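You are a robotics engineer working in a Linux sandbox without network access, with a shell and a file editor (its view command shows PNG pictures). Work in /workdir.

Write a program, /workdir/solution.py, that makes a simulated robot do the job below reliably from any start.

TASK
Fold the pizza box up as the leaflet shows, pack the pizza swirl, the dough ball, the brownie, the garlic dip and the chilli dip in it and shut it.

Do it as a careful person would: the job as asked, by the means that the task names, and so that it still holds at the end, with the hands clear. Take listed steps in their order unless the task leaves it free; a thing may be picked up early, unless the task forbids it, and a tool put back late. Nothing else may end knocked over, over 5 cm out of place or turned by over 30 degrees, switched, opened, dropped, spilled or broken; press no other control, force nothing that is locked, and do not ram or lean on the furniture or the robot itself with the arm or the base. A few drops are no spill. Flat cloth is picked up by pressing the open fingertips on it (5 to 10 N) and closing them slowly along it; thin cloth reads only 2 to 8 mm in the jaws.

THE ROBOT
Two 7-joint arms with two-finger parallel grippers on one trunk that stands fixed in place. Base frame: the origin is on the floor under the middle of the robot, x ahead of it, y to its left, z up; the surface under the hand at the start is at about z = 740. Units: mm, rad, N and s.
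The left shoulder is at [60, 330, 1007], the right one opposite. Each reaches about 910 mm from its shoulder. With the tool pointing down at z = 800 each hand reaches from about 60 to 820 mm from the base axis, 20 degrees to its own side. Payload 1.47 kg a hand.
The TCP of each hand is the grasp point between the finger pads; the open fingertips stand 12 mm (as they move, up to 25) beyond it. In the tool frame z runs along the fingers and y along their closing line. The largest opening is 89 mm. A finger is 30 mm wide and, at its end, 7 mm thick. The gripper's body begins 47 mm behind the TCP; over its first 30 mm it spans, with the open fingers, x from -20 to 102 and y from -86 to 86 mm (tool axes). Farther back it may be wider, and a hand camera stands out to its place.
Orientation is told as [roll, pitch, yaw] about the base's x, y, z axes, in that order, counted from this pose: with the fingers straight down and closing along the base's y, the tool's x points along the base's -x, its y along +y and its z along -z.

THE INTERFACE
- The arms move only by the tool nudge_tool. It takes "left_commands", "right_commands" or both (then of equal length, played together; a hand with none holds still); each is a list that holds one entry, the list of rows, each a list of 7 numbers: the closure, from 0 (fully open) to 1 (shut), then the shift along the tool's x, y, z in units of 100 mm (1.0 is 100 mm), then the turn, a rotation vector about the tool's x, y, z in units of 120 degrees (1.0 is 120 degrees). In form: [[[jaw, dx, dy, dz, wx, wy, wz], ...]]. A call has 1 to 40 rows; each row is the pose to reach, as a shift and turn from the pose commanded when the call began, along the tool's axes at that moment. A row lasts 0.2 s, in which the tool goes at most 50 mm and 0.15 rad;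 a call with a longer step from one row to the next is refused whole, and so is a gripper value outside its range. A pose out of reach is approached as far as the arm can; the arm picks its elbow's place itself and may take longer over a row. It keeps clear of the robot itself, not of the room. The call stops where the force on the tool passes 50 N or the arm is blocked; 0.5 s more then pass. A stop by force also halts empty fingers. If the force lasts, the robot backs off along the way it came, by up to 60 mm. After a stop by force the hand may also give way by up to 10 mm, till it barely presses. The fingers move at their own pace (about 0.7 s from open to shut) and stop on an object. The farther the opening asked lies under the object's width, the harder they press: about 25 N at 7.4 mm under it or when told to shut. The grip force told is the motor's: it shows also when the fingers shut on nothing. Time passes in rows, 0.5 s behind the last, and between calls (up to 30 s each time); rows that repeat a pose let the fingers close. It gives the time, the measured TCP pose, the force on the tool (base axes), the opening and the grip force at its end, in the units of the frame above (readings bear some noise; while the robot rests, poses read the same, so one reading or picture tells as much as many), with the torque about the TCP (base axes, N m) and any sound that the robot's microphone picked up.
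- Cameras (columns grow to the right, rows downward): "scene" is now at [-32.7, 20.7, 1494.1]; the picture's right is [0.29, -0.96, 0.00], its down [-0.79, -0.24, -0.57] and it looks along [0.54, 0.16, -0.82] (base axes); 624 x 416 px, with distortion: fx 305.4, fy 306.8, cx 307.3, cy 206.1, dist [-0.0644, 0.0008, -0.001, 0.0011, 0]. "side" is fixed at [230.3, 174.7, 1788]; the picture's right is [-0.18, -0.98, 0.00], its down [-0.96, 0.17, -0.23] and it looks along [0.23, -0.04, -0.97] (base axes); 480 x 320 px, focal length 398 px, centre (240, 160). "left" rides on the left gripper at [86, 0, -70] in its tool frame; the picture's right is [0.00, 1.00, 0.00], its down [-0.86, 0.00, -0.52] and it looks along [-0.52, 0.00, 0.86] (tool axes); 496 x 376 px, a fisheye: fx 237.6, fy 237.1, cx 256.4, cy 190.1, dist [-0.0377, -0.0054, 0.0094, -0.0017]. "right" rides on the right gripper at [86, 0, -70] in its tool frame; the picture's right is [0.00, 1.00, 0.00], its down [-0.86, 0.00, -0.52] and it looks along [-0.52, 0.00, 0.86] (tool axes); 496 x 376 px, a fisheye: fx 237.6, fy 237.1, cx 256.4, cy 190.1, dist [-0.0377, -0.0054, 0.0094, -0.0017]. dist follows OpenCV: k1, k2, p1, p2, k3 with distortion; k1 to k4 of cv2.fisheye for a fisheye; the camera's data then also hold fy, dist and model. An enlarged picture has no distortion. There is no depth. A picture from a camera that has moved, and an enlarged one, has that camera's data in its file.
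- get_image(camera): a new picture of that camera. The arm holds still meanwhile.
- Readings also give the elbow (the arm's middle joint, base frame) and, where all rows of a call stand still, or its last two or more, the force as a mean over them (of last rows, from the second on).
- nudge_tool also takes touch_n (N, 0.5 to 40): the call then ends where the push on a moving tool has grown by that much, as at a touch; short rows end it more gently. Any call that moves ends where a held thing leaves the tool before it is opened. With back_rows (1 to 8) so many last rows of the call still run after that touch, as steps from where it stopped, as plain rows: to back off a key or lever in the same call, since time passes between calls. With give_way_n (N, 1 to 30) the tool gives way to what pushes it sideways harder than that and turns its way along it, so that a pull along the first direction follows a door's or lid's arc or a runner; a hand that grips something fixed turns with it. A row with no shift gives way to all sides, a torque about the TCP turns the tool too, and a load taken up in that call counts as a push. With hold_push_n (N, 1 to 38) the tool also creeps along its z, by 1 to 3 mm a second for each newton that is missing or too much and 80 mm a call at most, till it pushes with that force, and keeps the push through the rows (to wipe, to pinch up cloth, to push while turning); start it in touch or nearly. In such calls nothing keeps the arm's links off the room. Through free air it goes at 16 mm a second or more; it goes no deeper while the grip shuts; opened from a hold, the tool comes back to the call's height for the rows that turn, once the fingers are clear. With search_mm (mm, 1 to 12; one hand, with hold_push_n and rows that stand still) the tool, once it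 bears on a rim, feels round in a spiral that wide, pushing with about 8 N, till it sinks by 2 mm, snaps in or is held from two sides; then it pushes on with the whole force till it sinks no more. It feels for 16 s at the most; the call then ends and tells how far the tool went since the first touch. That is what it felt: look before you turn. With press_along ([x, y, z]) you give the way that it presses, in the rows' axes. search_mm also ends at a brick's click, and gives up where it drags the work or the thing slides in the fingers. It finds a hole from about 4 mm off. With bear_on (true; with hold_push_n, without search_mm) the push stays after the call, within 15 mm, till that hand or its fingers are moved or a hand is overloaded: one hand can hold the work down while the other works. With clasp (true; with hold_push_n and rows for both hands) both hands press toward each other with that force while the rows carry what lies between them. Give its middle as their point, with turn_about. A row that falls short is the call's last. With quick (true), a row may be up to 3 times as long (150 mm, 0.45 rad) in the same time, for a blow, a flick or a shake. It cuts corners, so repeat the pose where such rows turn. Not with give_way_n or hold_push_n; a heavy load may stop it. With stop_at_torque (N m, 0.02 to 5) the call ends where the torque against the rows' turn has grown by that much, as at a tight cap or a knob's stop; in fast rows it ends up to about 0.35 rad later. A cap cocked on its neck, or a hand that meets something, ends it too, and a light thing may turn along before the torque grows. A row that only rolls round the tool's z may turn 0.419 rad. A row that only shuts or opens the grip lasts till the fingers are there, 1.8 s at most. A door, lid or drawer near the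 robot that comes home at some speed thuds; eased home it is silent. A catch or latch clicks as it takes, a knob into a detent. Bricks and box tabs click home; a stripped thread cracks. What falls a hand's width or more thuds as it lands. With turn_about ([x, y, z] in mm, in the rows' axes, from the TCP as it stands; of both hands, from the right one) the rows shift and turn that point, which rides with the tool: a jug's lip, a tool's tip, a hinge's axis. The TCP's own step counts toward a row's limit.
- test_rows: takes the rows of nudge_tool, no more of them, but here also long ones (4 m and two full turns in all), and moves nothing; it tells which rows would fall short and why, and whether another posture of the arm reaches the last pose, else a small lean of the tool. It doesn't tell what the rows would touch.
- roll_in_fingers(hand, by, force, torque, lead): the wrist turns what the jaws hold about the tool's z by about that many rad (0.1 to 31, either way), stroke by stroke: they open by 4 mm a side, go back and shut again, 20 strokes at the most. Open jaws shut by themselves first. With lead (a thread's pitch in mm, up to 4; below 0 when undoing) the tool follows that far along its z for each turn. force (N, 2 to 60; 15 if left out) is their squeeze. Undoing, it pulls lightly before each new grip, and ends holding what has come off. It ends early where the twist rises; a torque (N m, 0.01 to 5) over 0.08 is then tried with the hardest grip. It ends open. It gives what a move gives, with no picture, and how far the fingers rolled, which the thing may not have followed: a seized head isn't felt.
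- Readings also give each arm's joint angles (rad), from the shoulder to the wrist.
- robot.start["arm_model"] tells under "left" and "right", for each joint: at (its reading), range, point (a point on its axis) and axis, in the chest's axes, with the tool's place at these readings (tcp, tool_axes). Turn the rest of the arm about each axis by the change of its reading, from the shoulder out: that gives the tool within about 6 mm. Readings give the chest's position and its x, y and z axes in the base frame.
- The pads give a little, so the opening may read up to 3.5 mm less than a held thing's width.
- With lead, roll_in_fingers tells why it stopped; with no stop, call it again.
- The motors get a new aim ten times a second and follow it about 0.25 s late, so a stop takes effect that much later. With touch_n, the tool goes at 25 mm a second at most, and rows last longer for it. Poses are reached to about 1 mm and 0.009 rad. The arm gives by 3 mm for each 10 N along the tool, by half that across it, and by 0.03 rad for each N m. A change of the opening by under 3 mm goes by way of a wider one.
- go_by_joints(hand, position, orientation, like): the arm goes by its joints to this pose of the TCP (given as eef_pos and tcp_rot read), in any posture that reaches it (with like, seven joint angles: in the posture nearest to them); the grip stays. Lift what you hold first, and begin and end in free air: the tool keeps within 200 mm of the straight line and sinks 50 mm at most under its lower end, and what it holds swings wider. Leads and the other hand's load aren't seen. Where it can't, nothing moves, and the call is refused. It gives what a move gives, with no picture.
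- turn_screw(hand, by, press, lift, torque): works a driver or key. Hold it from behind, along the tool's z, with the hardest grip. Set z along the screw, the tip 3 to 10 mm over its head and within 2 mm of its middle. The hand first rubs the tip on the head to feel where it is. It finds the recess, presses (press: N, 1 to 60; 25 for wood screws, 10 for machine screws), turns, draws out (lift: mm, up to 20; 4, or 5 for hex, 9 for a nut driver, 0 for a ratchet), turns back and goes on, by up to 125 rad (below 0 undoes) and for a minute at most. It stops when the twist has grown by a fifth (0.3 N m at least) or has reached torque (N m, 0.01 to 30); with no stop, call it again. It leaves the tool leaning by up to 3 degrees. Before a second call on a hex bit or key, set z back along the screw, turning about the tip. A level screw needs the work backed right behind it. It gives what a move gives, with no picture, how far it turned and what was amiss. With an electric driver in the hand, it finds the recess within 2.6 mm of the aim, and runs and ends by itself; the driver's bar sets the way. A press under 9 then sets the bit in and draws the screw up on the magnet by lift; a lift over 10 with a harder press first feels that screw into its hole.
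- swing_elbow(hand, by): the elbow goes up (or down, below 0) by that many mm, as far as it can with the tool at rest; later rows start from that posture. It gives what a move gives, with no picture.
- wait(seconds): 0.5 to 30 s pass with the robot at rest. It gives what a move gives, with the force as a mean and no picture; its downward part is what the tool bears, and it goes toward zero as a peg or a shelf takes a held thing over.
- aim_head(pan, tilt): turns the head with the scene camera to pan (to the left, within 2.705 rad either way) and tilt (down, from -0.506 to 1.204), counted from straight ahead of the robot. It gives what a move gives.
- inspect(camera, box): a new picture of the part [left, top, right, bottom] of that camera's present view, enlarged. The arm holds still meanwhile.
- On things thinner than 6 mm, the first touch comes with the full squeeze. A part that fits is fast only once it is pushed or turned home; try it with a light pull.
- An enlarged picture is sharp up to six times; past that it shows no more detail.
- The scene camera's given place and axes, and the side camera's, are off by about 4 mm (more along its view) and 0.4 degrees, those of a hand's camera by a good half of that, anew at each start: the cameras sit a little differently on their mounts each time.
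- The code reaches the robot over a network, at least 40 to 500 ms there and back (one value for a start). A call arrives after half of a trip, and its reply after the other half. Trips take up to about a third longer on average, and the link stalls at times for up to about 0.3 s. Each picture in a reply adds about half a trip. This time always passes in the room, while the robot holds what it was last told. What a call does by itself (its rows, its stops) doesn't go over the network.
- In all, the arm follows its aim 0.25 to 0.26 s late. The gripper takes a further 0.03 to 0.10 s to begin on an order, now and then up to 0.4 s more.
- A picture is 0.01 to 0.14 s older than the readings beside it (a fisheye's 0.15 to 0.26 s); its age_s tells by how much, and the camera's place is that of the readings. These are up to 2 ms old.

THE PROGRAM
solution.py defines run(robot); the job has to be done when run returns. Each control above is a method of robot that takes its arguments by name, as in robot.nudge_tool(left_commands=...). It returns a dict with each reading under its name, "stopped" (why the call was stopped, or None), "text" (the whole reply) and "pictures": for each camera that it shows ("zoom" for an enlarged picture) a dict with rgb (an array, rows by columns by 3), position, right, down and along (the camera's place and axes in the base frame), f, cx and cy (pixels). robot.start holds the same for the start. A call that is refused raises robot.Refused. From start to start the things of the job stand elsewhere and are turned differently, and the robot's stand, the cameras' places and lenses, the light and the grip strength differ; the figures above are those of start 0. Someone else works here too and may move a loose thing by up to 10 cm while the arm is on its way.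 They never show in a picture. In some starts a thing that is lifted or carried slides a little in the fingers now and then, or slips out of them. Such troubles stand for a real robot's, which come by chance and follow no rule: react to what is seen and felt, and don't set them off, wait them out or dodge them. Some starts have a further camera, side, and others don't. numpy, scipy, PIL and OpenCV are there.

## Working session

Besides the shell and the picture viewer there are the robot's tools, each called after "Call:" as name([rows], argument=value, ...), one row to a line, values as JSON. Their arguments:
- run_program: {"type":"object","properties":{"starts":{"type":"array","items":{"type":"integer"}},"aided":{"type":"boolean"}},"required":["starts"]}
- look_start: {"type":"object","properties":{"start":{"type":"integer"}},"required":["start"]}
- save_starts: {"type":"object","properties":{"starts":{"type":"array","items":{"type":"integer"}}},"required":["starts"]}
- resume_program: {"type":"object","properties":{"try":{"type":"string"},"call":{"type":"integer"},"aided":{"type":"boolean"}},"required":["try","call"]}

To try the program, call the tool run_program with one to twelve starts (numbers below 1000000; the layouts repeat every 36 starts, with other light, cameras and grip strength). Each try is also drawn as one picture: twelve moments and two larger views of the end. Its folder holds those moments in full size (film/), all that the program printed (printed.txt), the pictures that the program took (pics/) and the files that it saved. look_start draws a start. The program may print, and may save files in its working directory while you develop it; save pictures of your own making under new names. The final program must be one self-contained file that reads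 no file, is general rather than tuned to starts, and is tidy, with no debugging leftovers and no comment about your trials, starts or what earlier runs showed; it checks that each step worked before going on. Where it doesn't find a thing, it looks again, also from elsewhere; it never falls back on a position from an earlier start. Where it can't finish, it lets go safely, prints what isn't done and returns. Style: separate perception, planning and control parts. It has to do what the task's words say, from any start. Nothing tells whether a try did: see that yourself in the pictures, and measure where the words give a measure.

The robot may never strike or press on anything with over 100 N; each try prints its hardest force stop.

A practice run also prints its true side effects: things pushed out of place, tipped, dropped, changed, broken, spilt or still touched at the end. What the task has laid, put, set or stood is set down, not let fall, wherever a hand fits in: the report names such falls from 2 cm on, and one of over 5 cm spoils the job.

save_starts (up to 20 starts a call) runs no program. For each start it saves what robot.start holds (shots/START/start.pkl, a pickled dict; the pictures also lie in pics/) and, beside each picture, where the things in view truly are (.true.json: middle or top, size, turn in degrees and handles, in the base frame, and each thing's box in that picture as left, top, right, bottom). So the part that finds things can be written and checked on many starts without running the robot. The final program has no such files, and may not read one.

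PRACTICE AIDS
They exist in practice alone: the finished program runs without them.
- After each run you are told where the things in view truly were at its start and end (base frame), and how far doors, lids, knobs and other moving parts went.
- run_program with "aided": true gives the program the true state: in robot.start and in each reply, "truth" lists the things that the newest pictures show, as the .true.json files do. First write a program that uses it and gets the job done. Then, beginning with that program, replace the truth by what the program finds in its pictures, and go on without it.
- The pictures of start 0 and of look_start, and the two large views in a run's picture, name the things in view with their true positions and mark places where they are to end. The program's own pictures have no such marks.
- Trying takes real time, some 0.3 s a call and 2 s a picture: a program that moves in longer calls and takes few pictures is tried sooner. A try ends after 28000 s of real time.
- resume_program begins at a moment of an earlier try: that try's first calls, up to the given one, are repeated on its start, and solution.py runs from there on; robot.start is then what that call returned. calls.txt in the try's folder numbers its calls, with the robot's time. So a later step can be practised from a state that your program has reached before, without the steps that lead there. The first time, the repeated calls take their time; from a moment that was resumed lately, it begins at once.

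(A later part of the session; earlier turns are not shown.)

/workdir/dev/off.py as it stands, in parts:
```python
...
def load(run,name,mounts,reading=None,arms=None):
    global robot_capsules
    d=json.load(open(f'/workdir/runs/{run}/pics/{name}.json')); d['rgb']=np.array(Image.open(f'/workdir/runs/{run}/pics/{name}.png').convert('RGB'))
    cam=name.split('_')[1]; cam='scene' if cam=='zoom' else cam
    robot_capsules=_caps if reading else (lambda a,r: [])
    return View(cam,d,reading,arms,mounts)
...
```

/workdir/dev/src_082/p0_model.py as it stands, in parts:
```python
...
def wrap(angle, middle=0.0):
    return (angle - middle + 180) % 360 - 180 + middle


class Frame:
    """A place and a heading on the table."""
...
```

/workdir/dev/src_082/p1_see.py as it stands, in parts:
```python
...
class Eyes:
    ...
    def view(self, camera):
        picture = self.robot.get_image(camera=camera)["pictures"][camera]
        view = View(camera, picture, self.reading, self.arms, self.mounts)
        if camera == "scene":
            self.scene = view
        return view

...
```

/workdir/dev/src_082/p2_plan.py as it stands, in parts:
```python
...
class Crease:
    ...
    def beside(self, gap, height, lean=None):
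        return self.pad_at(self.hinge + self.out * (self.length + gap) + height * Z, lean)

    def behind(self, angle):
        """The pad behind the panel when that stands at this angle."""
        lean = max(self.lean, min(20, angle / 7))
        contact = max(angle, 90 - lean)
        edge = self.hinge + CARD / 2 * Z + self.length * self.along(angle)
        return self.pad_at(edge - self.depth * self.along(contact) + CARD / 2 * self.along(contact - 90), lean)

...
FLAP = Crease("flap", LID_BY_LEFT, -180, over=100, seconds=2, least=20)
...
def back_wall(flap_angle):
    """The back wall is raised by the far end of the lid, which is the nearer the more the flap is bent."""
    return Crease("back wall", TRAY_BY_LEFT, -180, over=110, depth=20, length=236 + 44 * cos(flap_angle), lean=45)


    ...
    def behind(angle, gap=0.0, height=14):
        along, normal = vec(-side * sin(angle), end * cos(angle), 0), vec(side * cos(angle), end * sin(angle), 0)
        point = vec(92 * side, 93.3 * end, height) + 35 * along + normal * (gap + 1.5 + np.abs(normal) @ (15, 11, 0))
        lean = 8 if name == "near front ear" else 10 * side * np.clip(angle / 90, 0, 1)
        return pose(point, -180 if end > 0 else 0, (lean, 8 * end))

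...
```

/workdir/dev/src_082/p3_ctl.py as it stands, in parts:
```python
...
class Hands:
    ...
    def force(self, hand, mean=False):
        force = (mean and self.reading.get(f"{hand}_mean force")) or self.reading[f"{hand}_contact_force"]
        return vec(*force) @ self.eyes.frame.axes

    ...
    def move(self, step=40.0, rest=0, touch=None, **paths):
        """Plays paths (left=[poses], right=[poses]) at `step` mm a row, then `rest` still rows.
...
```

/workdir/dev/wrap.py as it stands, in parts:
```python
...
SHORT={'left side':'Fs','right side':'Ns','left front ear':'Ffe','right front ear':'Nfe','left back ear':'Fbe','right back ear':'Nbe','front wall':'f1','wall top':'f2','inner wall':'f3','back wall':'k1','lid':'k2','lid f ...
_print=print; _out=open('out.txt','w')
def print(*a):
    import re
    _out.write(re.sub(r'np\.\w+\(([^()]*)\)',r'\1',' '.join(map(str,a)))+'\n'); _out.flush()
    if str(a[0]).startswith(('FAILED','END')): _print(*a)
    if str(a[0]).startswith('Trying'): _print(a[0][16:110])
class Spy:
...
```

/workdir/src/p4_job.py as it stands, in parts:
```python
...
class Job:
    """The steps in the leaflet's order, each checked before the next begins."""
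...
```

View /workdir/v2.png

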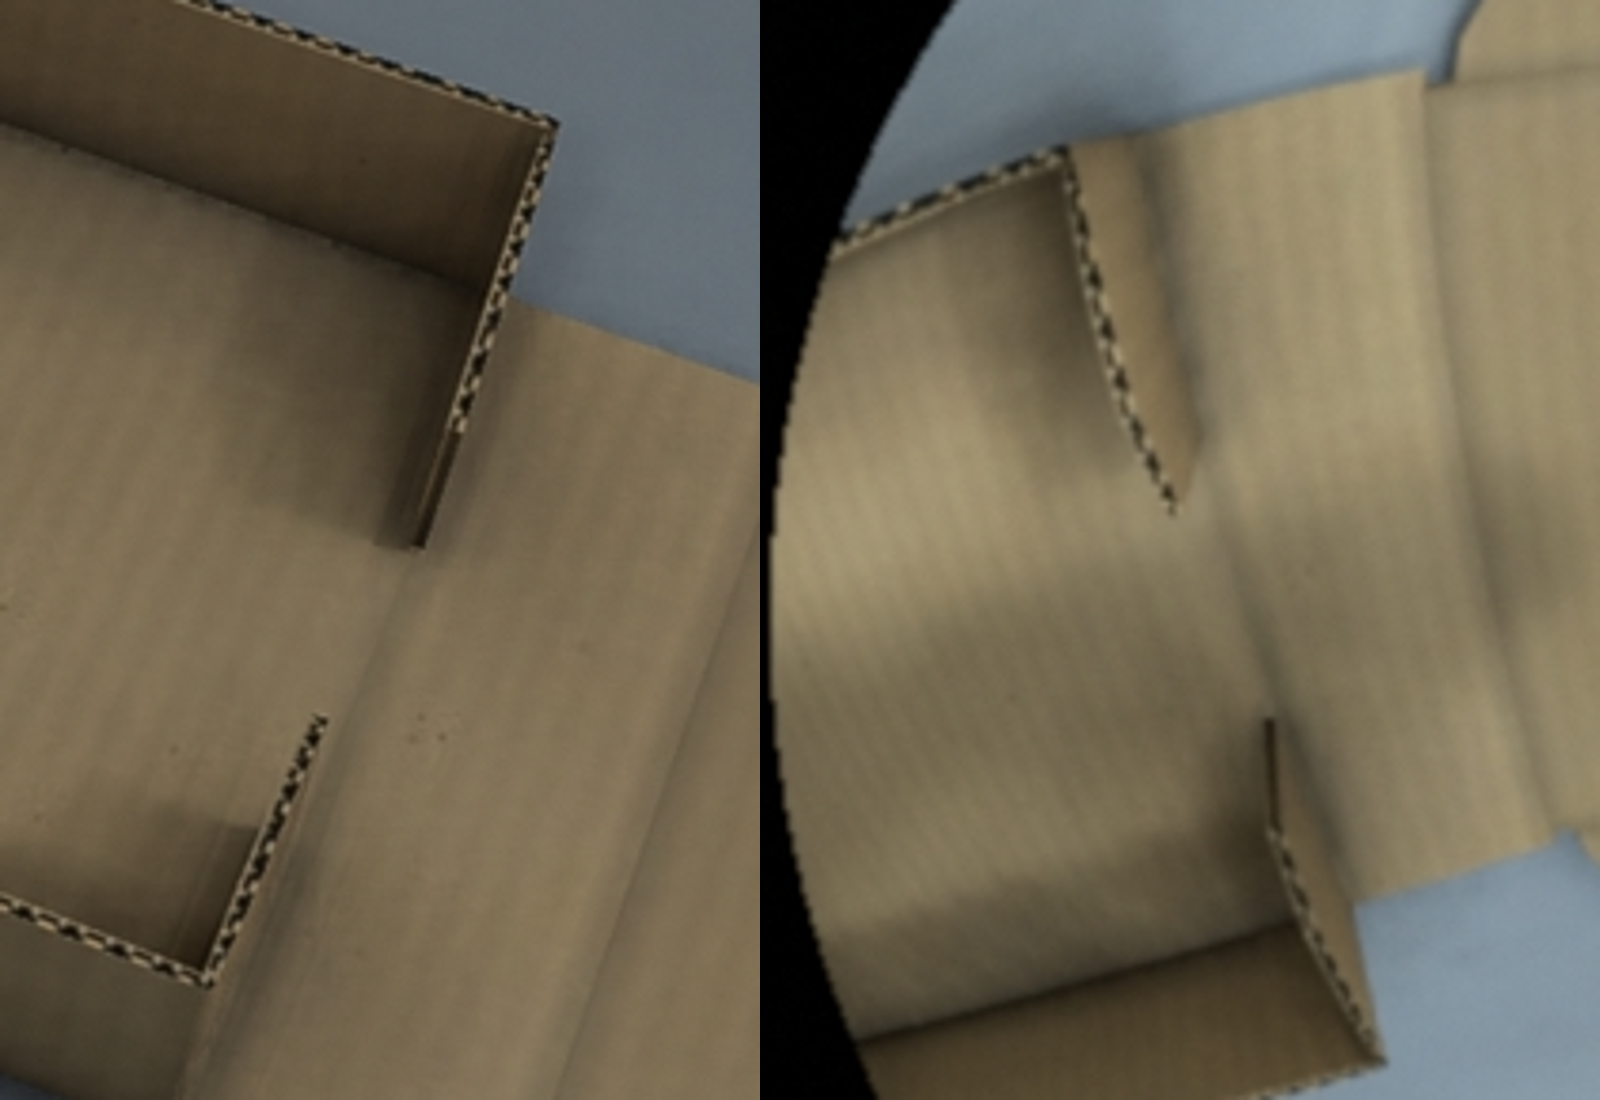

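```bash
cd /workdir && python - <<'E'
import glob,re
for d in sorted(glob.glob('runs/07[0-9]_*')+glob.glob('runs/080_*')+glob.glob('runs/06[0-9]_*')):
    try: L=open(d+'/calls_log.txt').read().split('\n')
    except: continue
    out=[];last={}
    for l in L:
        m=re.match(r'== (\d+)',l)
        if m and 5<=int(m.group(1))<=12 and last: out.append('%s:%s/%s'%(l[3:].split()[0],last.get('Fbe'),last.get('Nbe')))
        for k,v in re.findall(r'(Fbe|Nbe)=(-?\d+)',l): last[k]=v
    if len(out)>5: print(d[5:],' '.join(out))
E
grep -n "==" runs/080_start19/out.txt | head -14; awk '/^== 5/,/^== 6/' runs/080_start19/calls_log.txt | cut -c1-330 | tail -12; sed -n 1,140p src/p0_model.py
```

```text
062_start18 5:93/92 6:93/92 7:93/92 8:93/92 9:93/92 10:93/92 11:93/92 12:92/92
062_start31 5:88/92 6:88/92 7:88/92 8:88/92 9:88/92 10:88/92 11:88/92 12:88/92
062_start5 5:87/93 6:87/93 7:86/92 8:86/92 9:86/92 10:86/92 11:86/92 12:86/92
062_start9 5:92/90 6:92/90 7:92/90 8:92/89 9:92/89 10:92/89 11:92/89 12:92/89
067_start12 5:89/92 6:89/92 7:89/92 8:89/92 9:89/92 10:89/92 11:89/92 12:88/91
067_start15 5:92/90 6:92/90 7:92/90 8:92/90 9:92/90 10:91/90 11:91/90 12:91/90
067_start18 5:92/91 6:92/91 7:92/91 8:92/91 9:92/91 10:92/91 11:92/91 12:91/90
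067_start2 5:90/94 6:90/94 7:90/94 8:90/94 9:90/93 10:90/93 11:90/93 12:89/93
067_start26 5:92/93 6:92/93 7:92/93 8:92/93 9:92/93 10:92/93 11:92/93
067_start28 5:87/92 6:87/91 7:87/91 8:87/91 9:87/91 10:87/91 11:87/91 12:86/91
067_start34 5:92/90 6:92/90 7:92/90 8:92/90 9:92/90 10:92/90 11:92/90 12:92/90
067_start5 5:91/90 6:91/90 7:90/90 8:90/90 9:90/90 10:90/90 11:90/90 12:90/90
067_start7 5:91/93 6:91/93 7:91/93 8:91/93 9:91/93 10:91/93 11:91/93 12:90/92
072_start0 5:-34/-30 6:-34/91 7:89/91 8:89/91 9:89/91 10:89/91
072_start1 5:-35/-29 6:-35/90 7:89/90 8:89/90 9:89/90 10:89/90 11:89/90 12:89/90
072_start19 5:-34/-30 6:-34/92 7:87/92 8:87/92 9:87/92 10:87/92 11:87/91 12:87/91
072_start3 5:-35/-27 6:-35/90 7:88/90 8:88/90 9:88/90 10:88/90 11:88/90 12:88/90
072_start34 5:-35/-29 6:-35/91 7:90/91 8:90/91 9:90/91 10:90/91 11:90/90 12:89/90
072_start4 5:-36/-30 6:-36/88 7:90/88 8:90/88 9:90/88 10:90/88
072_start7 5:-34/-30 6:-34/91 7:90/91 8:90/91 9:90/91 10:90/91 11:90/91 12:90/91
073_start36 5:-34/-30 6:-34/91 7:90/91 8:90/91 9:90/91 10:90/91 11:90/91 12:90/91
073_start40 5:-34/-32 6:-34/92 7:93/92 8:93/92 9:92/92 10:92/92 11:92/92 12:92/92
073_start42 5:-36/-31 6:-36/89 7:88/89 8:88/89 9:88/89 10:88/89 11:88/88 12:88/88
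073_start44 5:-34/-29 6:-34/88 7:92/88 8:92/88 9:92/88 10:92/88 11:92/88 12:92/88
073_start45 5:-34/-30 6:-34/93 7:91/93 8:91/92 9:91/92 10:90/92 11:90/92 12:90/92
073_start46 5:-34/-28 6:-34/93 7:90/93 8:90/93 9:90/93 10:90/93 11:90/93 12:90/93
073_start47 5:-36/-30 6:-36/91 7:90/91 8:90/91 9:90/91 10:90/91 11:90/91 12:90/91
073_start50 5:-36/-28 6:-36/92 7:91/92 8:91/92 9:91/92 10:91/92 11:91/92 12:91/92
073_start52 5:-36/-31 6:-36/92 7:88/92 8:88/92 9:88/92 10:88/92 11:88/92 12:88/92
073_start53 5:-34/-30 6:-34/93 7:90/93 8:90/93 9:90/93 10:90/93 11:90/93 12:90/93
073_start61 5:-36/-28 6:-36/90 7:87/90 8:87/90 9:87/90 10:87/90 11:87/90 12:87/90
073_start70 5:-35/-27 6:-35/84 7:90/84 8:90/84 9:90/84 10:90/84 11:90/84 12:90/84
074_start101 5:-36/-32 6:-36/93 7:89/93 8:89/93 9:89/93 10:89/93 11:89/93 12:89/93
074_start102 5:-35/-32 6:-35/89 7:92/89 8:92/89 9:92/89 10:92/89 11:92/89 12:92/89
074_start103 5:-36/-30 6:-36/90 7:93/90 8:92/90 9:92/90 10:92/89 11:92/89 12:92/89
074_start105 5:-37/-29 6:-37/90 7:89/90 8:89/90 9:89/90 10:89/90 11:89/90 12:89/90
074_start106 5:-35/-26 6:-35/90 7:92/90 8:92/90 9:92/90 10:92/90 11:92/90 12:91/90
074_start107 5:-36/-30 6:-36/92 7:91/92 8:91/92 9:91/92 10:91/92 11:91/91 12:91/91
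074_start92 5:-36/-30 6:-36/89 7:91/89 8:91/89 9:91/89 10:91/89 11:91/89 12:91/89
074_start94 5:-35/-30 6:-35/92 7:89/92 8:89/92 9:89/92 10:89/92 11:89/92 12:89/92
074_start95 5:-35/-27 6:-35/93 7:90/93 8:90/93 9:90/93 10:90/93 11:90/93 12:90/93
074_start96 5:-36/-28 6:-36/85 7:90/85 8:89/85 9:89/84 10:89/84 11:89/84 12:89/84
074_start98 5:-35/-28 6:-35/89 7:88/89 8:88/89 9:88/89 10:88/89 11:88/89 12:88/89
080_start19 5:-35/95 6:90/95 7:90/95 8:90/95 9:90/94 10:90/94 11:90/94 12:90/94
080_start21 5:-36/94 6:88/94 7:88/94 8:88/94 9:88/94 10:88/94 11:88/93 12:88/93
080_start27 5:-35/91 6:90/91 7:90/91 8:90/91 9:90/91 10:90/91 11:90/91 12:90/91
080_start32 5:-34/93 6:91/93 7:91/93 8:91/93 9:90/93 10:90/93 11:90/92
080_start68 5:-34/91 6:90/91 7:90/91 8:90/91 9:90/91 10:90/91
1:== 0 find the blank (call 0, t=0, real 0)
3:== 1 get the cloth off the blank (call 16, t=12, real 27)
8:== 2 fold up the far side (call 58, t=90, real 238)
16:== 3 fold up the near side (call 122, t=189, real 371)
20:== 4 fold in the near back ear (call 157, t=247, real 441)
23:== 5 fold in the far back ear (call 178, t=287, real 486)
25:== 6 fold in the far front ear (call 186, t=311, real 522)
28:== 7 fold in the near front ear (call 206, t=347, real 577)
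30:== 8 fold up the front wall (call 214, t=370, real 613)
33:== 9 lock the front wall over the ears (call 234, t=404, real 666)
35:== 10 get the lid's edge off the table (call 254, t=444, real 727)
38:== 11 fold up the back wall (call 276, t=481, real 770)
42:== 12 fold up the far wing (call 300, t=524, real 827)
47:== 13 fold up the flap (call 333, t=578, real 898)
== 5 fold in the far back ear
179 t=290 perform>fold_ear>travel | L(still) n0 [ 1.6 46.7  3.1] y-180 l[-1. 18.] w0.0 F[ 0.6  0.2 22.7] e150,329,1291 | R n8 [136.3 -95.7  84.2] y0 l[ 0. -8.] w0.0 F[-0.6 -0.1  0.5] e231,-207,1215 Fs=92 Ns=86 Ffe=-35 Nfe=-32 Fbe=-35 Nbe=95 f2=1 k3=1 Nw=1
180 t=291 perform>fold_ear | L(still) n0 [ 1.6 46.7  3.1] y-180 l[-1. 18.] w0.0 F[ 0.7 -0.6 23.3] e150,329,1291 | R n3 [135.9 -94.   15.4] y0 l[ 0. -8.] w0.0 F[-0.2 -1.1  0.1] e253,-197,1190 Fs=92 Ns=86 Ffe=-35 Nfe=-32 Fbe=-35 Nbe=95 f2=1 k3=1 Nw=1
181 t=301 perform>fold_ear | L(still) n0 [ 1.6 46.7  3.1] y-180 l[-1. 18.] w0.0 F[ 0.9 -0.4 23.1] e150,329,1291 | R n40 [ 60.6 -69.1  13.9] y-0 l[10. -8.] w0.0 F[-1.   0.3  0.7] e250,-193,1191 Fs=83 Ns=86 Ffe=-35 Nfe=-32 Fbe=154 Nbe=95 f2=1 k3=1 Nw=1
182 t=301 perform>fold_ear | L(still) n0 [ 1.6 46.7  3.1] y-180 l[-1. 18.] w0.0 F[ 0.3 -1.  22. ] e150,329,1291 | R n1 [ 60.6 -69.2  13.9] y-0 l[10. -8.] w0.0 F[-0.3 -0.7  0.7] e250,-193,1191 Fs=83 Ns=86 Ffe=-35 Nfe=-32 Fbe=154 Nbe=95 f2=1 k3=1 Nw=1
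183 t=307 perform>fold_ear>wait | L(still) n0 [ 1.6 46.7  3.1] y-180 l[-1. 18.] w0.0 F[ 0.4 -1.  23.2] e150,329,1291 Fs=83 Ns=86 Ffe=-35 Nfe=-32 Fbe=154 Nbe=95 f2=1 k3=1 Nw=1
184 t=311 perform>fold_ear | L(still) n0 [ 1.6 46.7  3.1] y-180 l[-1. 18.] w0.0 F[-0.2 -0.3 23.3] e150,329,1291 | R n16 [  75.1 -142.8   84.9] y-0 l[ 8. -8.] w0.0 F[ 0.1 -0.8 -0.2] e208,-240,1248 Fs=82 Ns=86 Ffe=-35 Nfe=-32 Fbe=90 Nbe=95 f2=1 k3=1 Nw=1
  look#186 t=311 [415.5 204.6  -7. ] moved [-0.4  0.   0. ] err [-0.5 -0.4  0. ] tilt 0 Fs=82 Ns=86 Ffe=-35 Nfe=-32 Fbe=90 Nbe=95 f2=1 k3=1 Nw=1
== 6 fold in the far front ear
"""Fold a flat pizza box, pack five things in it and shut it, with two arms.

The file has five parts: models (card, arms), perception, planning, control and the job.

Box frame: origin on the table under the middle of the box's floor, Y toward the front wall,
X toward the far side wall, Z up. Lengths are in mm, angles in degrees, forces in N.
"""
import re
from collections import namedtuple
from contextlib import contextmanager, suppress
from functools import partial

import cv2
import numpy as np
from scipy.ndimage import maximum_filter1d
from scipy.optimize import least_squares
from scipy.spatial.transform import Rotation

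# =============================================================================================
# Models
# =============================================================================================

HANDS = ("left", "right")
OTHER = {"left": "right", "right": "left"}
TABLE_Z = 740.0
CARD = 3.0
X, Y, Z = np.eye(3)


class Trouble(Exception):
    """A step did not work."""


class OutOfReach(Trouble):
    """A hand fell short of its pose."""


def vec(*values):
    return np.array(values, float)


def sin(angle):
    return np.sin(np.radians(angle))


def cos(angle):
    return np.cos(np.radians(angle))


def unit(v):
    return v / np.maximum(np.linalg.norm(v, axis=-1, keepdims=True), 1e-9)


def turn(axis, angle):
    return Rotation.from_rotvec(np.asarray(axis) * np.radians(angle)).as_matrix()


def wrap(angle, middle=0.0):
    return (angle - middle + 180) % 360 - 180 + middle


class Frame:
    """A place and a heading on the table."""

    def __init__(self, x=0.0, y=0.0, yaw=0.0):
        self.x, self.y, self.yaw = x, y, yaw
        self.origin = vec(x, y, TABLE_Z)
        self.axes = turn(Z, yaw)

    def to_base(self, points):
        return np.asarray(points, float) @ self.axes.T + self.origin

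    def from_base(self, points):
        return (np.asarray(points, float) - self.origin) @ self.axes

    def gap(self, other):
        """How far the two frames' boxes lie apart, the turn counted at the lid."""
        return np.hypot(self.x - other.x, self.y - other.y) + 4 * abs(wrap(self.yaw - other.yaw))


class Panel:
    """One flat piece of the blank, with the crease that joins it to its parent."""

    def __init__(self, parent, hinge, out, outline):
        self.parent, self.hinge, self.out = parent, vec(*hinge, CARD / 2), out
        self.outline = np.array(outline, float)
        self.length = np.max((self.outline - self.hinge[:2]) @ out[:2])
        sense = np.sign(cv2.contourArea(self.outline.astype(np.float32), True))
        rim, normal = [], []
        for a, b in zip(self.outline, np.roll(self.outline, -1, 0)):
            count = max(1, round(np.linalg.norm(b - a) / 4))
            along = unit(b - a)
            rim += [a + (b - a) * (i + 0.5) / count for i in range(count)]
            normal += [sense * vec(along[1], -along[0])] * count
        self.rim = np.c_[rim, np.zeros(len(rim))]
        self.normal = np.c_[normal, np.zeros(len(rim))]
        low, high = self.outline.min(0), self.outline.max(0)
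        grid = np.mgrid[low[0] + 2:high[0]:7, low[1] + 2:high[1]:7].reshape(2, -1).T
        inner = [p for p in grid if cv2.pointPolygonTest(self.outline.astype(np.float32), tuple(p), True) > 1.5]
        self.face = np.c_[np.r_[inner, (self.rim - 1.5 * self.normal)[:, :2]], np.full(len(inner) + len(rim), CARD / 2)]


def die_cut():
    """The blank's panels, parents first."""
    def strip(half, y0, y1):
        return [(-half, y0), (half, y0), (half, y1), (-half, y1)]

    tabbed = [(87.2, 206.7), (67, 206.7), (65, 209.8), (36, 209.8), (34, 206.7)]
    panels = {
        "floor": Panel(None, (0, 0), Y, strip(91.5, -96.5, 96.5)),
        "front wall": Panel("floor", (0, 96.5), Y, strip(92.5, 96.5, 149.5)),
        "wall top": Panel("front wall", (0, 149.5), Y, strip(88.7, 149.5, 156.3)),
        "inner wall": Panel("wall top", (0, 156.3), Y, [(-87.2, 156.3), (87.2, 156.3)] + tabbed + [(-x, y) for x, y in tabbed[::-1]]),
        "back wall": Panel("floor", (0, -96.5), -Y, strip(91.4, -149.7, -96.5)),
        "lid": Panel("back wall", (0, -149.7), -Y, strip(88.2, -333, -149.7)),
        "flap": Panel("lid", (0, -333), -Y, [(-82, -333), (82, -333), (70.5, -377.5), (-70.5, -377.5)]),
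    }
    side = [(91.5, -93.5), (144.4, -93.5), (144.4, 93.5), (91.5, 93.5)]
    ear = [(94.8, 93.3), (142.4, 93.3), (142.4, 133), (132.6, 153), (94.8, 153)]
    wing = [(87, -156), (97, -158.4), (105, -164.5), (114, -174), (123, -188.5), (131.8, -205), (131.8, -309),
            (87, -326)]
    for name, s in (("far", 1), ("near", -1)):
        panels[f"{name} side"] = Panel("floor", (91.5 * s, 0), s * X, np.multiply(side, (s, 1)))
        panels[f"{name} wing"] = Panel("lid", (87 * s, -260), s * X, np.multiply(wing, (s, 1)))
        for end, e in (("front", 1), ("back", -1)):
            panels[f"{name} {end} ear"] = Panel(f"{name} side", (118 * s, 93.3 * e), e * Y, np.multiply(ear, (s, e)))
    return panels


PANELS = die_cut()


def folded(angles):
    """For each panel, the rotation and shift that carry it from the flat blank to its place."""
    places = {}
    for name, panel in PANELS.items():
        rot, shift = places.get(panel.parent, (np.eye(3), np.zeros(3)))
        own = turn(np.cross(panel.out, Z), angles.get(name, 0.0))
        places[name] = rot @ own, rot @ (panel.hinge - own @ panel.hinge) + shift
    return places
```

```bash
cd /workdir && awk '/^== 10/,0' runs/080_start32/calls_log.txt | sed 's/perform>//; s/ e[0-9,-]*//g; s/Fs=.*f3=[0-9]*//; s/| L(still) n0//' | cut -c1-230 | head -75; tail -5 runs/080_start32/out.txt | cut -c1-300
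```

```text
== 10 get the lid'sdge off the table
347 t=596 lift_flap>lift>hold>travel | R n16 [  -0.4 -430.1  190.8] y-180 l[ -0. -10.] w0.1 F[-0.   0.1  0. ]  k3=25 Fw=1
348 t=599 lift_flap>lift>hold>hover>travel | L n12 [  -1.3 -181.   123.2] y-180 l[-0. 30.] w0.1 F[-0.3 -0.1  0.5]  k3=25
  look#351 t=599 [431.  151.2  -1.3] moved [ 0.4 -0.3 -0.1]rr [-0.   0.2 -0.3] tilt 0  k3=25
352 t=603 lift_flap>lift>hold | L n16 [  -0.4 -244.    16.2] y-180 l[-0. 30.] w0.1 F[-0.3  1.1  0.9]  k3=25
353 t=604 lift_flap>lift>hold>hold_down>touch_down | L n1 [   0.  -244.6   10.9] y-180 l[-0. 30.] w0.1 F[-0.1 -0.6  0.4]  k3=25
354 t=606 lift_flap>lift>hold>hold_down>touch_down | L n8 [   0.  -244.5    5.2] y-180 l[-0. 30.] w0.1 F[-0.4 -0.1  0.3]  k3=25
      ! stopped in row 6 (left hand): the force on the tool changed by as much as was asked; the commanded pose now lies on the row's line, as far along as the tool got
355 t=608 lift_flap>lift>hold>hold_down>press>bear | L n6 [  -0.4 -244.3    3.7] y-180 l[-1. 31.] w0.1 F[ 1.7  0.1 17.3]  k3=25
356 t=609 lift_flap>lift>hold>hold_down>press>bear | L n6 [  -0.4 -244.3    3.4] y-180 l[-1. 31.] w0.1 F[ 1.8  5.4 32.9]  k3=25
357 t=611 lift_flap>lift>travel  [  -0.4 -244.3    3.4] y-180 l[-1. 31.] w0.1 F[ 0.6  4.5 33.9] | R n5 [  -1.8 -366.6   91.7] y-180 l[-0. -6.] w39.9 F[0.1 0.4 0.5]  k3=25
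  look#359 t=611 [430.8 150.9  -1.2] moved [-0.2 -0.3  0.1]rr [-0.2  0.9 -0.2] tilt 0  k3=25
360 t=613 lift_flap>lift>lift_edge>travel  [  -0.6 -244.     3.4] y-180 l[-1. 31.] w0.1 F[ 0.9  4.9 33.9] | R n5 [   0.9 -364.4   12.7] y-180 l[ 0. -6.] w39.9 F[-0.8  0.3  0.4]  k3=25
361 t=615 lift_flap>lift>lift_edge  [  -0.6 -244.     3.4] y-180 l[-1. 31.] w0.1 F[ 1.1  6.4 33.3] | R n6 [  -0.4 -363.     3.2] y-180 l[-0. -6.] w39.9 F[ 0.4 -0.6  3.4]  k3=16
362 t=618 lift_flap>lift>lift_edge>push  [  -0.6 -244.     3.4] y-180 l[-1. 31.] w0.1 F[-0.   6.2 34. ] | R n12 [  -1.1 -353.1    3. ] y-181 l[ 0. -5.] w41.9 F[ -1.4 -12.4   7.5]  k3=18
363 t=620 lift_flap>lift>lift_edge>push  [  -0.6 -244.     3.4] y-180 l[-1. 31.] w0.1 F[ 1.2  4.4 33.3] | R n6 [  -0.9 -349.2   12.5] y-180 l[-0. -6.] w41.9 F[ -2.2 -11.5   5.9]  k3=31
364 t=622 lift_flap>lift>lift_edge>push  [  -0.6 -244.     3.4] y-180 l[-1. 31.] w0.1 F[ 0.9  5.7 34. ] | R n6 [   0.5 -339.7   19.7] y-180 l[-0. -7.] w40.9 F[ 0.2 -5.3  4. ]  k3=51
365 t=623 lift_flap>lift>lift_edge>push  [  -0.6 -244.     3.4] y-180 l[-1. 31.] w0.1 F[ 1.4  5.8 34.1] | R n6 [   1.3 -324.9   20.8] y-180 l[ 0. -6.] w40.3 F[-0.4 -4.1  2.5]  k3=72
366 t=625 lift_flap>lift>lift_edge>push  [  -0.6 -244.     3.4] y-180 l[-1. 31.] w0.1 F[ 1.2  6.1 33.2] | R n6 [  -0.4 -315.2   11.9] y-180 l[ 0. -6.] w40.9 F[-1.  -4.8  3. ]  k3=83
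367 t=627 lift_flap>lift>lift_edge  [  -0.6 -244.2    3.4] y-180 l[-1. 31.] w0.1 F[ 2.2  3.2 32.5] | R n5 [   1.8 -339.2    0.4] y-180 l[-1. -7.] w41.2 F[0.2 5.3 9.8]  k3=50
== 11 fold up the back wall
368 t=628 fold_back>hold>release>travel  [  -1.  -244.9    5. ] y-180 l[-1. 32.] w0.1 F[-2.3 -0.5  3.5] | R n8 [   0.1 -344.1   18.3] y-180 l[-1. -7.] w39.0 F[0.9 0.3 0. ]  k3=19
      ! stopped in row 3 (right hand): the held thing left the tool; the commanded pose is now the measured one
369 t=630 fold_back>hold>release>travel>press>bear | L n6 [  -1.  -244.8    3.9] y-180 l[-2. 32.] w0.1 F[ 1.6  2.1 18.7]  k3=18
370 t=632 fold_back>hold>release>travel>press>bear | L n6 [  -1.  -244.8    3.6] y-180 l[-2. 33.] w0.1 F[ 2.   4.4 34.1]  k3=18
371 t=634 fold_back>hold>release>travel  [  -1.  -244.8    3.6] y-180 l[-2. 33.] w0.1 F[ 0.6  5.1 33.5] | R n2 [   1.2 -344.5   89.2] y-180 l[ 0. -6.] w39.0 F[ 0.2 -0.3 -0.2]  k3=28
372 t=636 fold_back>hold>release>travel  [  -1.  -244.8    3.6] y-180 l[-2. 33.] w0.1 F[ 1.4  4.8 34.2] | R n5 [  -1.2 -430.   189.6] y-180 l[ -0. -10.] w0.2 F[ 0.8  0.  -1. ]  k3=28
373 t=638 fold_back>hold>release>let_go | L n7 [  -1.6 -246.1   12.8] y-180 l[-1. 31.] w0.1 F[ 0.4 -0.4  0.3]  k3=28
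374 t=643 fold_back>hold>release | L n26 [   0.  -178.1  124.9] y-180 l[-0. 30.] w0.1 F[ 0.4  0.7 -0.7]  k3=28
375 t=644 fold_back>hold>travel | R n3 [  -1.4 -431.2  189.7] y-180 l[ -0. -10.] w0.2 F[ 0.4  0.6 -0.4]  k3=28
376 t=647 fold_back>hold>hover>travel | L n8 [ 1.1 45.2 90.2] y-180 l[ 0. 18.] w0.1 F[-0.4 -0.   0.7]  k3=28
  look#379 t=647 [430.4 150.8  -1.3] moved [-0.4 -0.1 -0.1]rr [ 0.4  0.8 -0.3] tilt 0  k3=28
380 t=649 fold_back>hold | L n3 [ 0.4 44.9 27.4] y-180 l[-0. 18.] w0.1 F[-1.1  0.2  0.6]  k3=28
381 t=650 fold_back>hold>hold_down>touch_down | L n1 [ 0.6 45.  12.6] y-180 l[-0. 18.] w0.1 F[-1.2 -0.5  5.2]  k3=28
382 t=651 fold_back>hold>hold_down>touch_down | L n8 [ 0.5 45.2 12.4] y-180 l[-0. 17.] w0.1 F[-0.4 -1.2  1.1]  k3=28
      ! stopped in row 2 (left hand): the force on the tool changed by as much as was asked; the commanded pose now lies on the row's line, as far along as the tool got
383 t=652 fold_back>hold>hold_down>press>bear | L n5 [ 1.  45.1 12.5] y-180 l[-1. 18.] w0.1 F[ 2.7  0.8 12. ]  k3=28
384 t=654 fold_back>hold>hold_down>press>bear | L n5 [ 1.  46.3 11.5] y-180 l[-1. 17.] w0.1 F[-1.3 -0.9 24.3]  k3=28
385 t=656 fold_back>travel  [ 1.1 46.3 11.4] y-180 l[-1. 17.] w0.1 F[-2.  -1.8 23.9] | R n5 [   0.1 -370.2   96.4] y-180 l[ -0. -20.] w39.8 F[ 0.1 -0.5 -0.4]  k3=28
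  look#387 t=656 [431.  150.4  -1.3] moved [ 0.6 -0.4 -0. ]rr [-0.   0.4 -0.3] tilt 0  k3=28
388 t=657 fold_back  [ 0.5 46.7 11.4] y-180 l[-1. 17.] w0.1 F[-1.6 -2.6 23.8] | R n3 [   0.5 -370.2   31.9] y-180 l[ -0. -20.] w39.8 F[0.5 0.1 0. ]  k3=28
389 t=661 fold_back  [ 0.5 47.  11.4] y-180 l[-1. 17.] w0.1 F[-1.2 -0.2 23.5] | R n12 [  -1.1 -339.3   57.3] y-180 l[ -0. -45.] w39.8 F[ 0.4 -0.7 -1.2]  k2=2 k3=43
390 t=671 fold_back  [ 0.7 46.8 11.4] y-180 l[-1. 17.] w0.1 F[-1.3 -1.5 23.2] | R n40 [  0.3   3.4 257. ] y-180 l[ -0. -45.] w39.9 F[-1.1 -1.1 -0.2]  k2=2 k3=43
391 t=672 fold_back  [ 0.7 46.8 11.4] y-180 l[-1. 17.] w0.1 F[-1.7 -1.3 23.4] | R n5 [  0.2   3.4 256.9] y-180 l[ -0. -45.] w39.9 F[0.4 0.4 0.3]  k2=2 k3=43
392 t=678 fold_back  [ 0.8 46.7 11.4] y-180 l[-1. 17.] w0.1 F[-1.1 -1.1 24.1] | R n27 [  -0.4 -369.8  103.8] y-180 l[ -0. -45.] w39.9 F[-0.9 -0.1 -0.6]  k2=2 k3=37
  look#394 t=678 [430.8 150.8  -1.5] moved [-0.2  0.5 -0.2]rr [-0.2  0.8 -0.5] tilt 0  k2=2 k3=37
395 t=681 back_out>release>let_go | L n5 [ 0.6 44.9 21.3] y-180 l[-0. 18.] w0.1 F[-0.5  0.5  0.1]  k2=2 k3=37
396 t=682 back_out>release | L n2 [ 0.5 45.1 94.5] y-180 l[-0. 18.] w0.1 F[-0.3  0.2  0.7]  k2=10 k3=37
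  look#399 t=682 [430.5 150.7  -1.3] moved [-0.3 -0.1  0.2]rr [-0.5  0.7 -0.3] tilt 0  k2=10 k3=37
400 t=684 fold_back>hold>travel | R n7 [  -0.5 -430.1  189. ] y-180 l[  0. -10.] w0.0 F[-0.   1.2  0.3]  k2=10 k3=37
401 t=686 fold_back>hold>hover>travel | L n3 [-0.3 44.6 89.6] y-180 l[ 0. 18.] w0.1 F[ 0.4 -0.8  0.7]  k2=10 k3=37
  look#404 t=686 [430.9 150.8  -1.4] moved [ 0.4  0.  -0. ]rr [-0.1  0.8 -0.4] tilt 0  k2=10 k3=37
405 t=688 fold_back>hold | L n3 [-0.3 44.6 27.6] y-180 l[ 0. 18.] w0.1 F[-0.   0.1  0.4]  k2=10 k3=37
406 t=689 fold_back>hold>hold_down>touch_down | L n1 [-0.6 46.  12.6] y-180 l[-0. 18.] w0.1 F[-0.   0.8  3.6]  k2=10 k3=37
407 t=690 fold_back>hold>hold_down>touch_down | L n8 [-0.8 46.2 12.4] y-180 l[-0. 18.] w0.1 F[0.4 0.4 1.2]  k2=10 k3=37
      ! stopped in row 2 (left hand): the force on the tool changed by as much as was asked; the commanded pose now lies on the row's line, as far along as the tool got
408 t=691 fold_back>hold>hold_down>press>bear | L n5 [ 0.  46.2 12. ] y-180 l[-0. 17.] w0.1 F[-0.2  0.3 12.9]  k2=10 k3=37
409 t=693 fold_back>hold>hold_down>press>bear | L n5 [ 0.4 46.6 11.5] y-180 l[-1. 17.] w0.1 F[-0.2 -0.5 23.6]  k2=10 k3=37
410 t=695 fold_back>travel  [ 0.4 46.6 11.5] y-180 l[-1. 17.] w0.1 F[-0.6 -0.4 22.4] | R n5 [  -1.2 -369.7   95.9] y-180 l[  0. -20.] w40.0 F[0.3 0.2 0.6]  k2=10 k3=37
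  look#412 t=695 [431.  150.5  -1.6] moved [ 0.1 -0.2 -0.2]rr [ 0.   0.5 -0.6] tilt 0  k2=10 k3=37
413 t=696 fold_back  [ 0.2 46.8 11.5] y-180 l[-1. 17.] w0.1 F[ 0.   0.  23.8] | R n3 [  -0.5 -372.6   31.9] y-180 l[  0. -20.] w40.1 F[0.4 0.2 0. ]  k2=6 k3=35
414 t=699 fold_back  [ 0.2 46.8 11.5] y-180 l[-1. 17.] w0.1 F[-1.7  0.2 24.6] | R n12 [   1.2 -338.    58. ] y-180 l[ -0. -45.] w40.0 F[0.2 0.3 0. ]  k2=8 k3=35
415 t=708 fold_back  [ 0.  46.8 11.4] y-180 l[-1. 17.] w0.1 F[ 1.1 -0.3 23.9] | R n40 [ -0.5   3.6 257.2] y-180 l[  0. -45.] w40.0 F[ 0.1  0.3 -0.4]  k2=8 k3=35
416 t=710 fold_back  [ 0.  46.9 11.4] y-180 l[-1. 17.] w0.1 F[ 0.4 -0.4 24. ] | R n5 [ -0.4   3.6 257.2] y-180 l[  0. -45.] w40.0 F[ 0.1 -0.9 -0.5]  k2=8 k3=35
417 t=716 fold_back  [ 0.  47.  11.4] y-180 l[-1. 17.] w0.1 F[ 0.6 -0.2 23.4] | R n27 [  -0.6 -370.3  103.8] y-180 l[  0. -45.] w40.0 F[-0.4 -0.1 -0.1]  k2=8 k3=37
  look#419 t=716 [430.6 150.5  -1.5] moved [-0.4 -0.1  0. ]rr [-0.4  0.5 -0.5] tilt 0  k2=8 k3=37
420 t=718 back_out>release>let_go | L n5 [ 0.5 46.2 20.5] y-180 l[-0. 18.] w0.1 F[-0.6 -0.3 -0.3]  k2=8 k3=37
421 t=720 back_out>release | L n2 [-0.4 45.3 95.1] y-180 l[ 0. 18.] w0.1 F[-0.5  0.2  0. ]  k2=12 k3=37
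  look#424 t=720 [430.5 150.7  -1.3] moved [-0.1  0.3  0.2]rr [-0.5  0.7 -0.3] tilt 0  k2=12 k3=37
425 t=723 fold_back>hold>travel | R n7 [   0.9 -429.9  190.2] y-180 l[  0. -10.] w0.0 F[ 0.3 -0.4  0.3]  k2=12 k3=37
426 t=724 fold_back>hold>hover>travel | L n3 [-0.8 44.4 90.2] y-180 l[ 0. 18.] w0.1 F[-0.4 -0.3  0.3]  k2=12 k3=37
  look#429 t=724 [430.9 150.8  -1.4] moved [ 0.4  0.  -0.1]rr [-0.1  0.8 -0.4] tilt 0  k2=12 k3=37
430 t=726 fold_back>hold | L n3 [-0.3 44.5 27.8] y-180 l[ 0. 18.] w0.1 F[0.4 0.5 1.4]  k2=12 k3=37
431 t=727 fold_back>hold>hold_down>touch_down | L n1 [ 1.  44.6 12.5] y-180 l[-0. 18.] w0.1 F[-1.6 -0.3  4.9]  k2=12 k3=37
432 t=728 fold_back>hold>hold_down>touch_down | L n8 [ 0.5 44.7 12.3] y-180 l[-0. 17.] w0.1 F[1.3 0.9 2.3]  k2=12 k3=37
  look#476 t=797 [430.5 150.3  -1.3] moved [-0.1  0.4  0.2] err [-0.5  1.3 -0.3] tilt 0 Fs=90 Ns=90 Ffe=90 Nfe=90 Fbe=90 Nbe=92 f1=90 f2=88 f3=91 k2=12 k3=37
  look#481 t=801 [430.8 150.5  -1.3] moved [ 0.3  0.2 -0. ] err [-0.2  1.5 -0.3] tilt 0 Fs=90 Ns=90 Ffe=90 Nfe=90 Fbe=90 Nbe=92 f1=90 f2=88 f3=91 k2=12 k3=37
  look#489 t=810 [431.1 150.   -1.5] moved [ 0.3 -0.5 -0.2] err [ 0.1  1.  -0.5] tilt 0 Fs=90 Ns=90 Ffe=90 Nfe=90 Fbe=90 Nbe=92 f1=90 f2=88 f3=91 k2=12 k3=37
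  look#496 t=831 [430.7 149.9  -1.4] moved [-0.4 -0.1  0. ] err [-0.3  0.9 -0.4] tilt 0 Fs=90 Ns=90 Ffe=90 Nfe=90 Fbe=90 Nbe=92 f1=90 f2=88 f3=91 k2=8 k3=37
FAILED call 496 Trouble('the back wall does not stay up') @ perform:1475 > fold_back:1735 > check_angle:1542 Fs=90 Ns=90 Ffe=90 Nfe=90 Fbe=90 Nbe=92 f1=90 f2=88 f3=91 k2=8 k3=37
```

```bash
cd /workdir && awk '/^== 11/,/^== 12/' runs/080_start19/calls_log.txt | sed 's/perform>//; s/ e[0-9]*,[0-9,-]*//g; s/Fs=.*f3=[0-9]*//; s/| L(still) n0//' | cut -c1-200 | tail -12; for r in 080_start32 080_start68 081_start32 081_start68 081_start13; do echo $r; grep -o "k1=[-0-9]*" runs/$r/calls_log.txt | uniq -c | tr '\n' ' '; echo; done; ls -d runs/*start32 runs/*start68 runs/*start104 2>/dev/null; python - <<'E'
import pickle,glob
for r in ('080_start32','080_start19'):
    L=pickle.load(open(f'runs/{r}/looks.pkl','rb'))
    T=L[-1]['truth'] if r.endswith('32') else [l for l in L if l['n']<=295][-1]['truth']
    print(r,list(T))
    for k in ('pizza box','back wall','lid','left back ear','right back ear'): print('  ',{a:b for a,b in T[k].items() if a not in('box','boxes')})
E
```

```text
288 t=499 fold_back>hold>hold_down>press>bear | L n5 [ 0.3 45.1 11.6] y-180 l[-1. 17.] w0.2 F[ 1.5  1.7 11.7]  k3=21
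289 t=500 fold_back>hold>hold_down>press>bear | L n5 [ 0.8 45.4 11.1] y-180 l[-1. 16.] w0.2 F[-0.4  0.5 22.1]  k3=21
290 t=502 fold_back>hold>hold_down>press>bear | L n4 [ 0.7 45.5 11.1] y-180 l[-1. 16.] w0.2 F[ 2.5 -0.7 20.1]  k3=21
291 t=503 fold_back>travel  [ 0.5 45.6 11.1] y-180 l[-1. 16.] w0.2 F[ 2.2 -1.4 21.7] | R n5 [  -0.5 -372.    97.5] y-180 l[  0. -20.] w39.4 F[ 0.6 -0.1 -0.4]  k3=21
  look#293 t=503 [413.1 204.2  -7.3] moved [ 0.1 -0.1  0. ] err [-0.9 -0.8 -0.3] tilt 0  k3=21
294 t=505 fold_back  [ 0.4 45.7 11.1] y-180 l[-1. 16.] w0.2 F[ 2.1 -1.  20.5] | R n3 [  -1.3 -370.7   31.6] y-180 l[ -0. -20.] w39.4 F[-0.3 -0.5 -0.2]  k3=21
295 t=508 fold_back  [ 0.1 46.3 11.2] y-180 l[-1. 16.] w0.2 F[ 2.3  0.9 19.6] | R n12 [   1.  -339.    57.9] y-180 l[ -0. -45.] w40.0 F[ 0.6  0.2 -0.7]  k2=4 k3=24
296 t=516 fold_back  [-0.2 46.5 11.2] y-180 l[-1. 16.] w0.2 F[ 1.  -0.6 21.4] | R n40 [  0.1   3.9 255.7] y-180 l[ -0. -45.] w40.0 F[-0.8 -0.7  0.8]  k2=21 k3=23
297 t=518 fold_back  [-0.2 46.5 11.2] y-180 l[-1. 16.] w0.2 F[ 1.   1.  21.7] | R n5 [  0.1   3.9 255.7] y-180 l[ -0. -45.] w40.0 F[-0.1 -1.2  0.3]  k2=21 k3=23
298 t=524 fold_back  [-0.3 45.9 11.1] y-180 l[-1. 16.] w0.2 F[ 1.7  1.5 20.7] | R n27 [   0.6 -370.7  104. ] y-180 l[ -0. -45.] w39.9 F[1.5 0.3 0.4]  k2=21 k3=18
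  look#300 t=524 [411.8 203.6  -7.6] moved [-1.2 -0.6 -0.3] err [-1.2 -1.4 -0.6] tilt 0  k2=21 k3=18
== 12 fold up the far wing
080_start32
      2 k1=2 
080_start68
      2 k1=2 
081_start32
      2 k1=2 
081_start68
      2 k1=1 
081_start13
      2 k1=2 
runs/051_start32
runs/068_start32
runs/069_start32
runs/070_start32
runs/071_start32
runs/072_start32
runs/075_start32
runs/076_start32
runs/077_start32
runs/078_start32
runs/079_start32
runs/079_start68
runs/080_start32
runs/080_start68
runs/081_start32
runs/081_start68
080_start32 ['pizza box', 'pizza swirl', 'inside', 'dough ball', 'brownie', 'garlic dip', 'chilli dip', 'white serving board', 'left back ear', 'back wall', 'left lid wing', 'lid', 'inner wall', 'wall top', 'left side', 'right front ear', 'front wall', 'right lid wing', 'lid flap', 'red-striped towel', 'yellow cloth', 'left front ear', 'right back ear', 'long slotted block', 'right side', 'leaflet']
   {'name': 'pizza box', 'centre': [431.0, 149.0, 741.0], 'size': [183.0, 193.0, 3.0], 'yaw': 179.0, 'tilt': 0, 'foot_top_z': [740.0, 743.0]}
   {'name': 'pizza box back wall', 'centre': [427.0, 27.0, 742.0], 'moves': 'turns', 'axis': [-1.0, 0.02, 0.0], 'pivot': [428.0, 53.0, 742.0], 'now': -0.1, 'shut_open': [90.0, 0.0]}
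   {'name': 'pizza box lid', 'centre': [426.0, -91.0, 754.0], 'moves': 'turns', 'axis': [-1.0, 0.02, 0.0], 'pivot': [428.0, 0.0, 742.0], 'now': 7.5, 'shut_open': [90.0, 0.0]}
   {'name': 'pizza box left back ear', 'centre': [491.0, 55.0, 768.0], 'handles': [[469.0, 55.0, 757.0]], 'moves': 'turns', 'axis': [0.0, 0.0, -1.0], 'pivot': [521.0, 54.0, 769.0], 'now': 90.2, 'shut_open': [90.0, 0.0]}
   {'name': 'pizza box right back ear', 'centre': [367.0, 59.0, 768.0], 'handles': [[390.0, 59.0, 764.0]], 'moves': 'turns', 'axis': [0.0, 0.0, 1.0], 'pivot': [338.0, 58.0, 769.0], 'now': 92.3, 'shut_open': [90.0, 0.0]}
080_start19 ['pizza box', 'pizza swirl', 'inside', 'dough ball', 'brownie', 'garlic dip', 'chilli dip', 'right back ear', 'right lid wing', 'right side', 'back wall', 'lid', 'white serving board', 'right front ear', 'inner wall', 'lid flap', 'wall top', 'front wall', 'red-striped towel', 'yellow cloth', 'left back ear', 'left side', 'left lid wing', 'left front ear']
   {'name': 'pizza box', 'centre': [414.0, 205.0, 742.0], 'size': [183.0, 193.0, 3.0], 'yaw': 173.0, 'tilt': 0, 'foot_top_z': [740.0, 744.0]}
   {'name': 'pizza box back wall', 'centre': [398.0, 82.0, 742.0], 'moves': 'turns', 'axis': [-0.99, 0.13, 0.0], 'pivot': [402.0, 109.0, 742.0], 'now': -0.1, 'shut_open': [90.0, 0.0]}
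   {'name': 'pizza box lid', 'centre': [383.0, -35.0, 741.0], 'moves': 'turns', 'axis': [-0.99, 0.13, 0.0], 'pivot': [395.0, 56.0, 741.0], 'now': 0.1, 'shut_open': [90.0, 0.0]}
   {'name': 'pizza box left back ear', 'centre': [463.0, 104.0, 768.0], 'handles': [[441.0, 107.0, 758.0]], 'moves': 'turns', 'axis': [0.0, 0.0, -1.0], 'pivot': [492.0, 100.0, 769.0], 'now': 90.0, 'shut_open': [90.0, 0.0]}
   {'name': 'pizza box right back ear', 'centre': [340.0, 122.0, 769.0], 'handles': [[363.0, 121.0, 764.0]], 'moves': 'turns', 'axis': [0.01, 0.0, 1.0], 'pivot': [311.0, 124.0, 770.0], 'now': 94.5, 'shut_open': [90.0, 0.0]}
```

```bash
cd /workdir && cat dev/build.py && cat > dev/x_back.py <<'E'

def run(robot):
    st=pickle.loads(zlib.decompress(base64.b64decode(STATE[0])))
    class A(ArmModel):
        def __init__(s,start,hand): s.__dict__.update(st['arms'][hand])
    globals()['ArmModel']=A
    spy=Spy(robot,453); job=Job(spy); spy.job=job; H,E=job.hands,job.eyes
    def show(tag):
        spy.T={}
        E.view('scene'); spy.inspect(camera='scene',box=[180,90,500,330]); E.view('right')
        _print(tag,{SHORT[k]:v['now'] for k,v in spy.T.items() if k in SHORT and SHORT[k][0]=='k' or 'back ear' in k},'tilt',spy.T.get('pizza box',{}).get('tilt'),[spy.T[k]['pivot'] for k in('lid','lid flap') if k in spy.T],H.force('right',True),H.force('left',True))
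    show('start'); b=spy.T['pizza box']; E.frame=Frame(*b['centre'][:2],wrap(b['yaw']-180)); _print(b)
    crease=back_wall(25)
    H.move(step=25, right=[FLAP.beside(12, 25)])
    H.move(step=8, rest=4, right=[FLAP.beside(9, 5), FLAP.beside(-5, 5), FLAP.beside(-10, 12), crease.behind(12)]); show(12)
    for a in (20,30,40,55,75):
        H.move(step=16, rest=4, right=[crease.behind(a)]); show(a)
E
python dev/build.py from=080_start32:11 extra=dev/x_back.py
```

```text
"""build.py [stop=N] [from=RUN:STEP] [final] [extra=FILE]"""
import sys,base64,pickle,zlib,glob
a=dict((x.split('=')+[1])[:2] for x in sys.argv[1:])
src=''.join(open(f'/workdir/src/{n}.py').read() for n in('p0_model','p1_see','p2_plan','p3_ctl','p4_job'))
if 'final' not in a:
    st=None
    if 'from' in a:
        st=[]
        for item in a['from'].split(','):
            r,k=item.split(':'); f=f'/workdir/runs/{r}/state_{k}.bin'; b=open(f,'rb').read(); st.append(base64.b64encode(b).decode())
            print(f,'resume at call',pickle.loads(zlib.decompress(b))['n'])
    src+=open('/workdir/dev/wrap.py').read()+f'\nSTOP={a.get("stop",99)}\nSTATE={st!r}\n'
    if 'extra' in a: src+=open(a['extra']).read()
open('/workdir/solution.py','w').write(src); compile(src,'s','exec'); print(len(src.split('\n')),'lines')
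/workdir/runs/080_start32/state_11.bin resume at call 367
2022 lines
```

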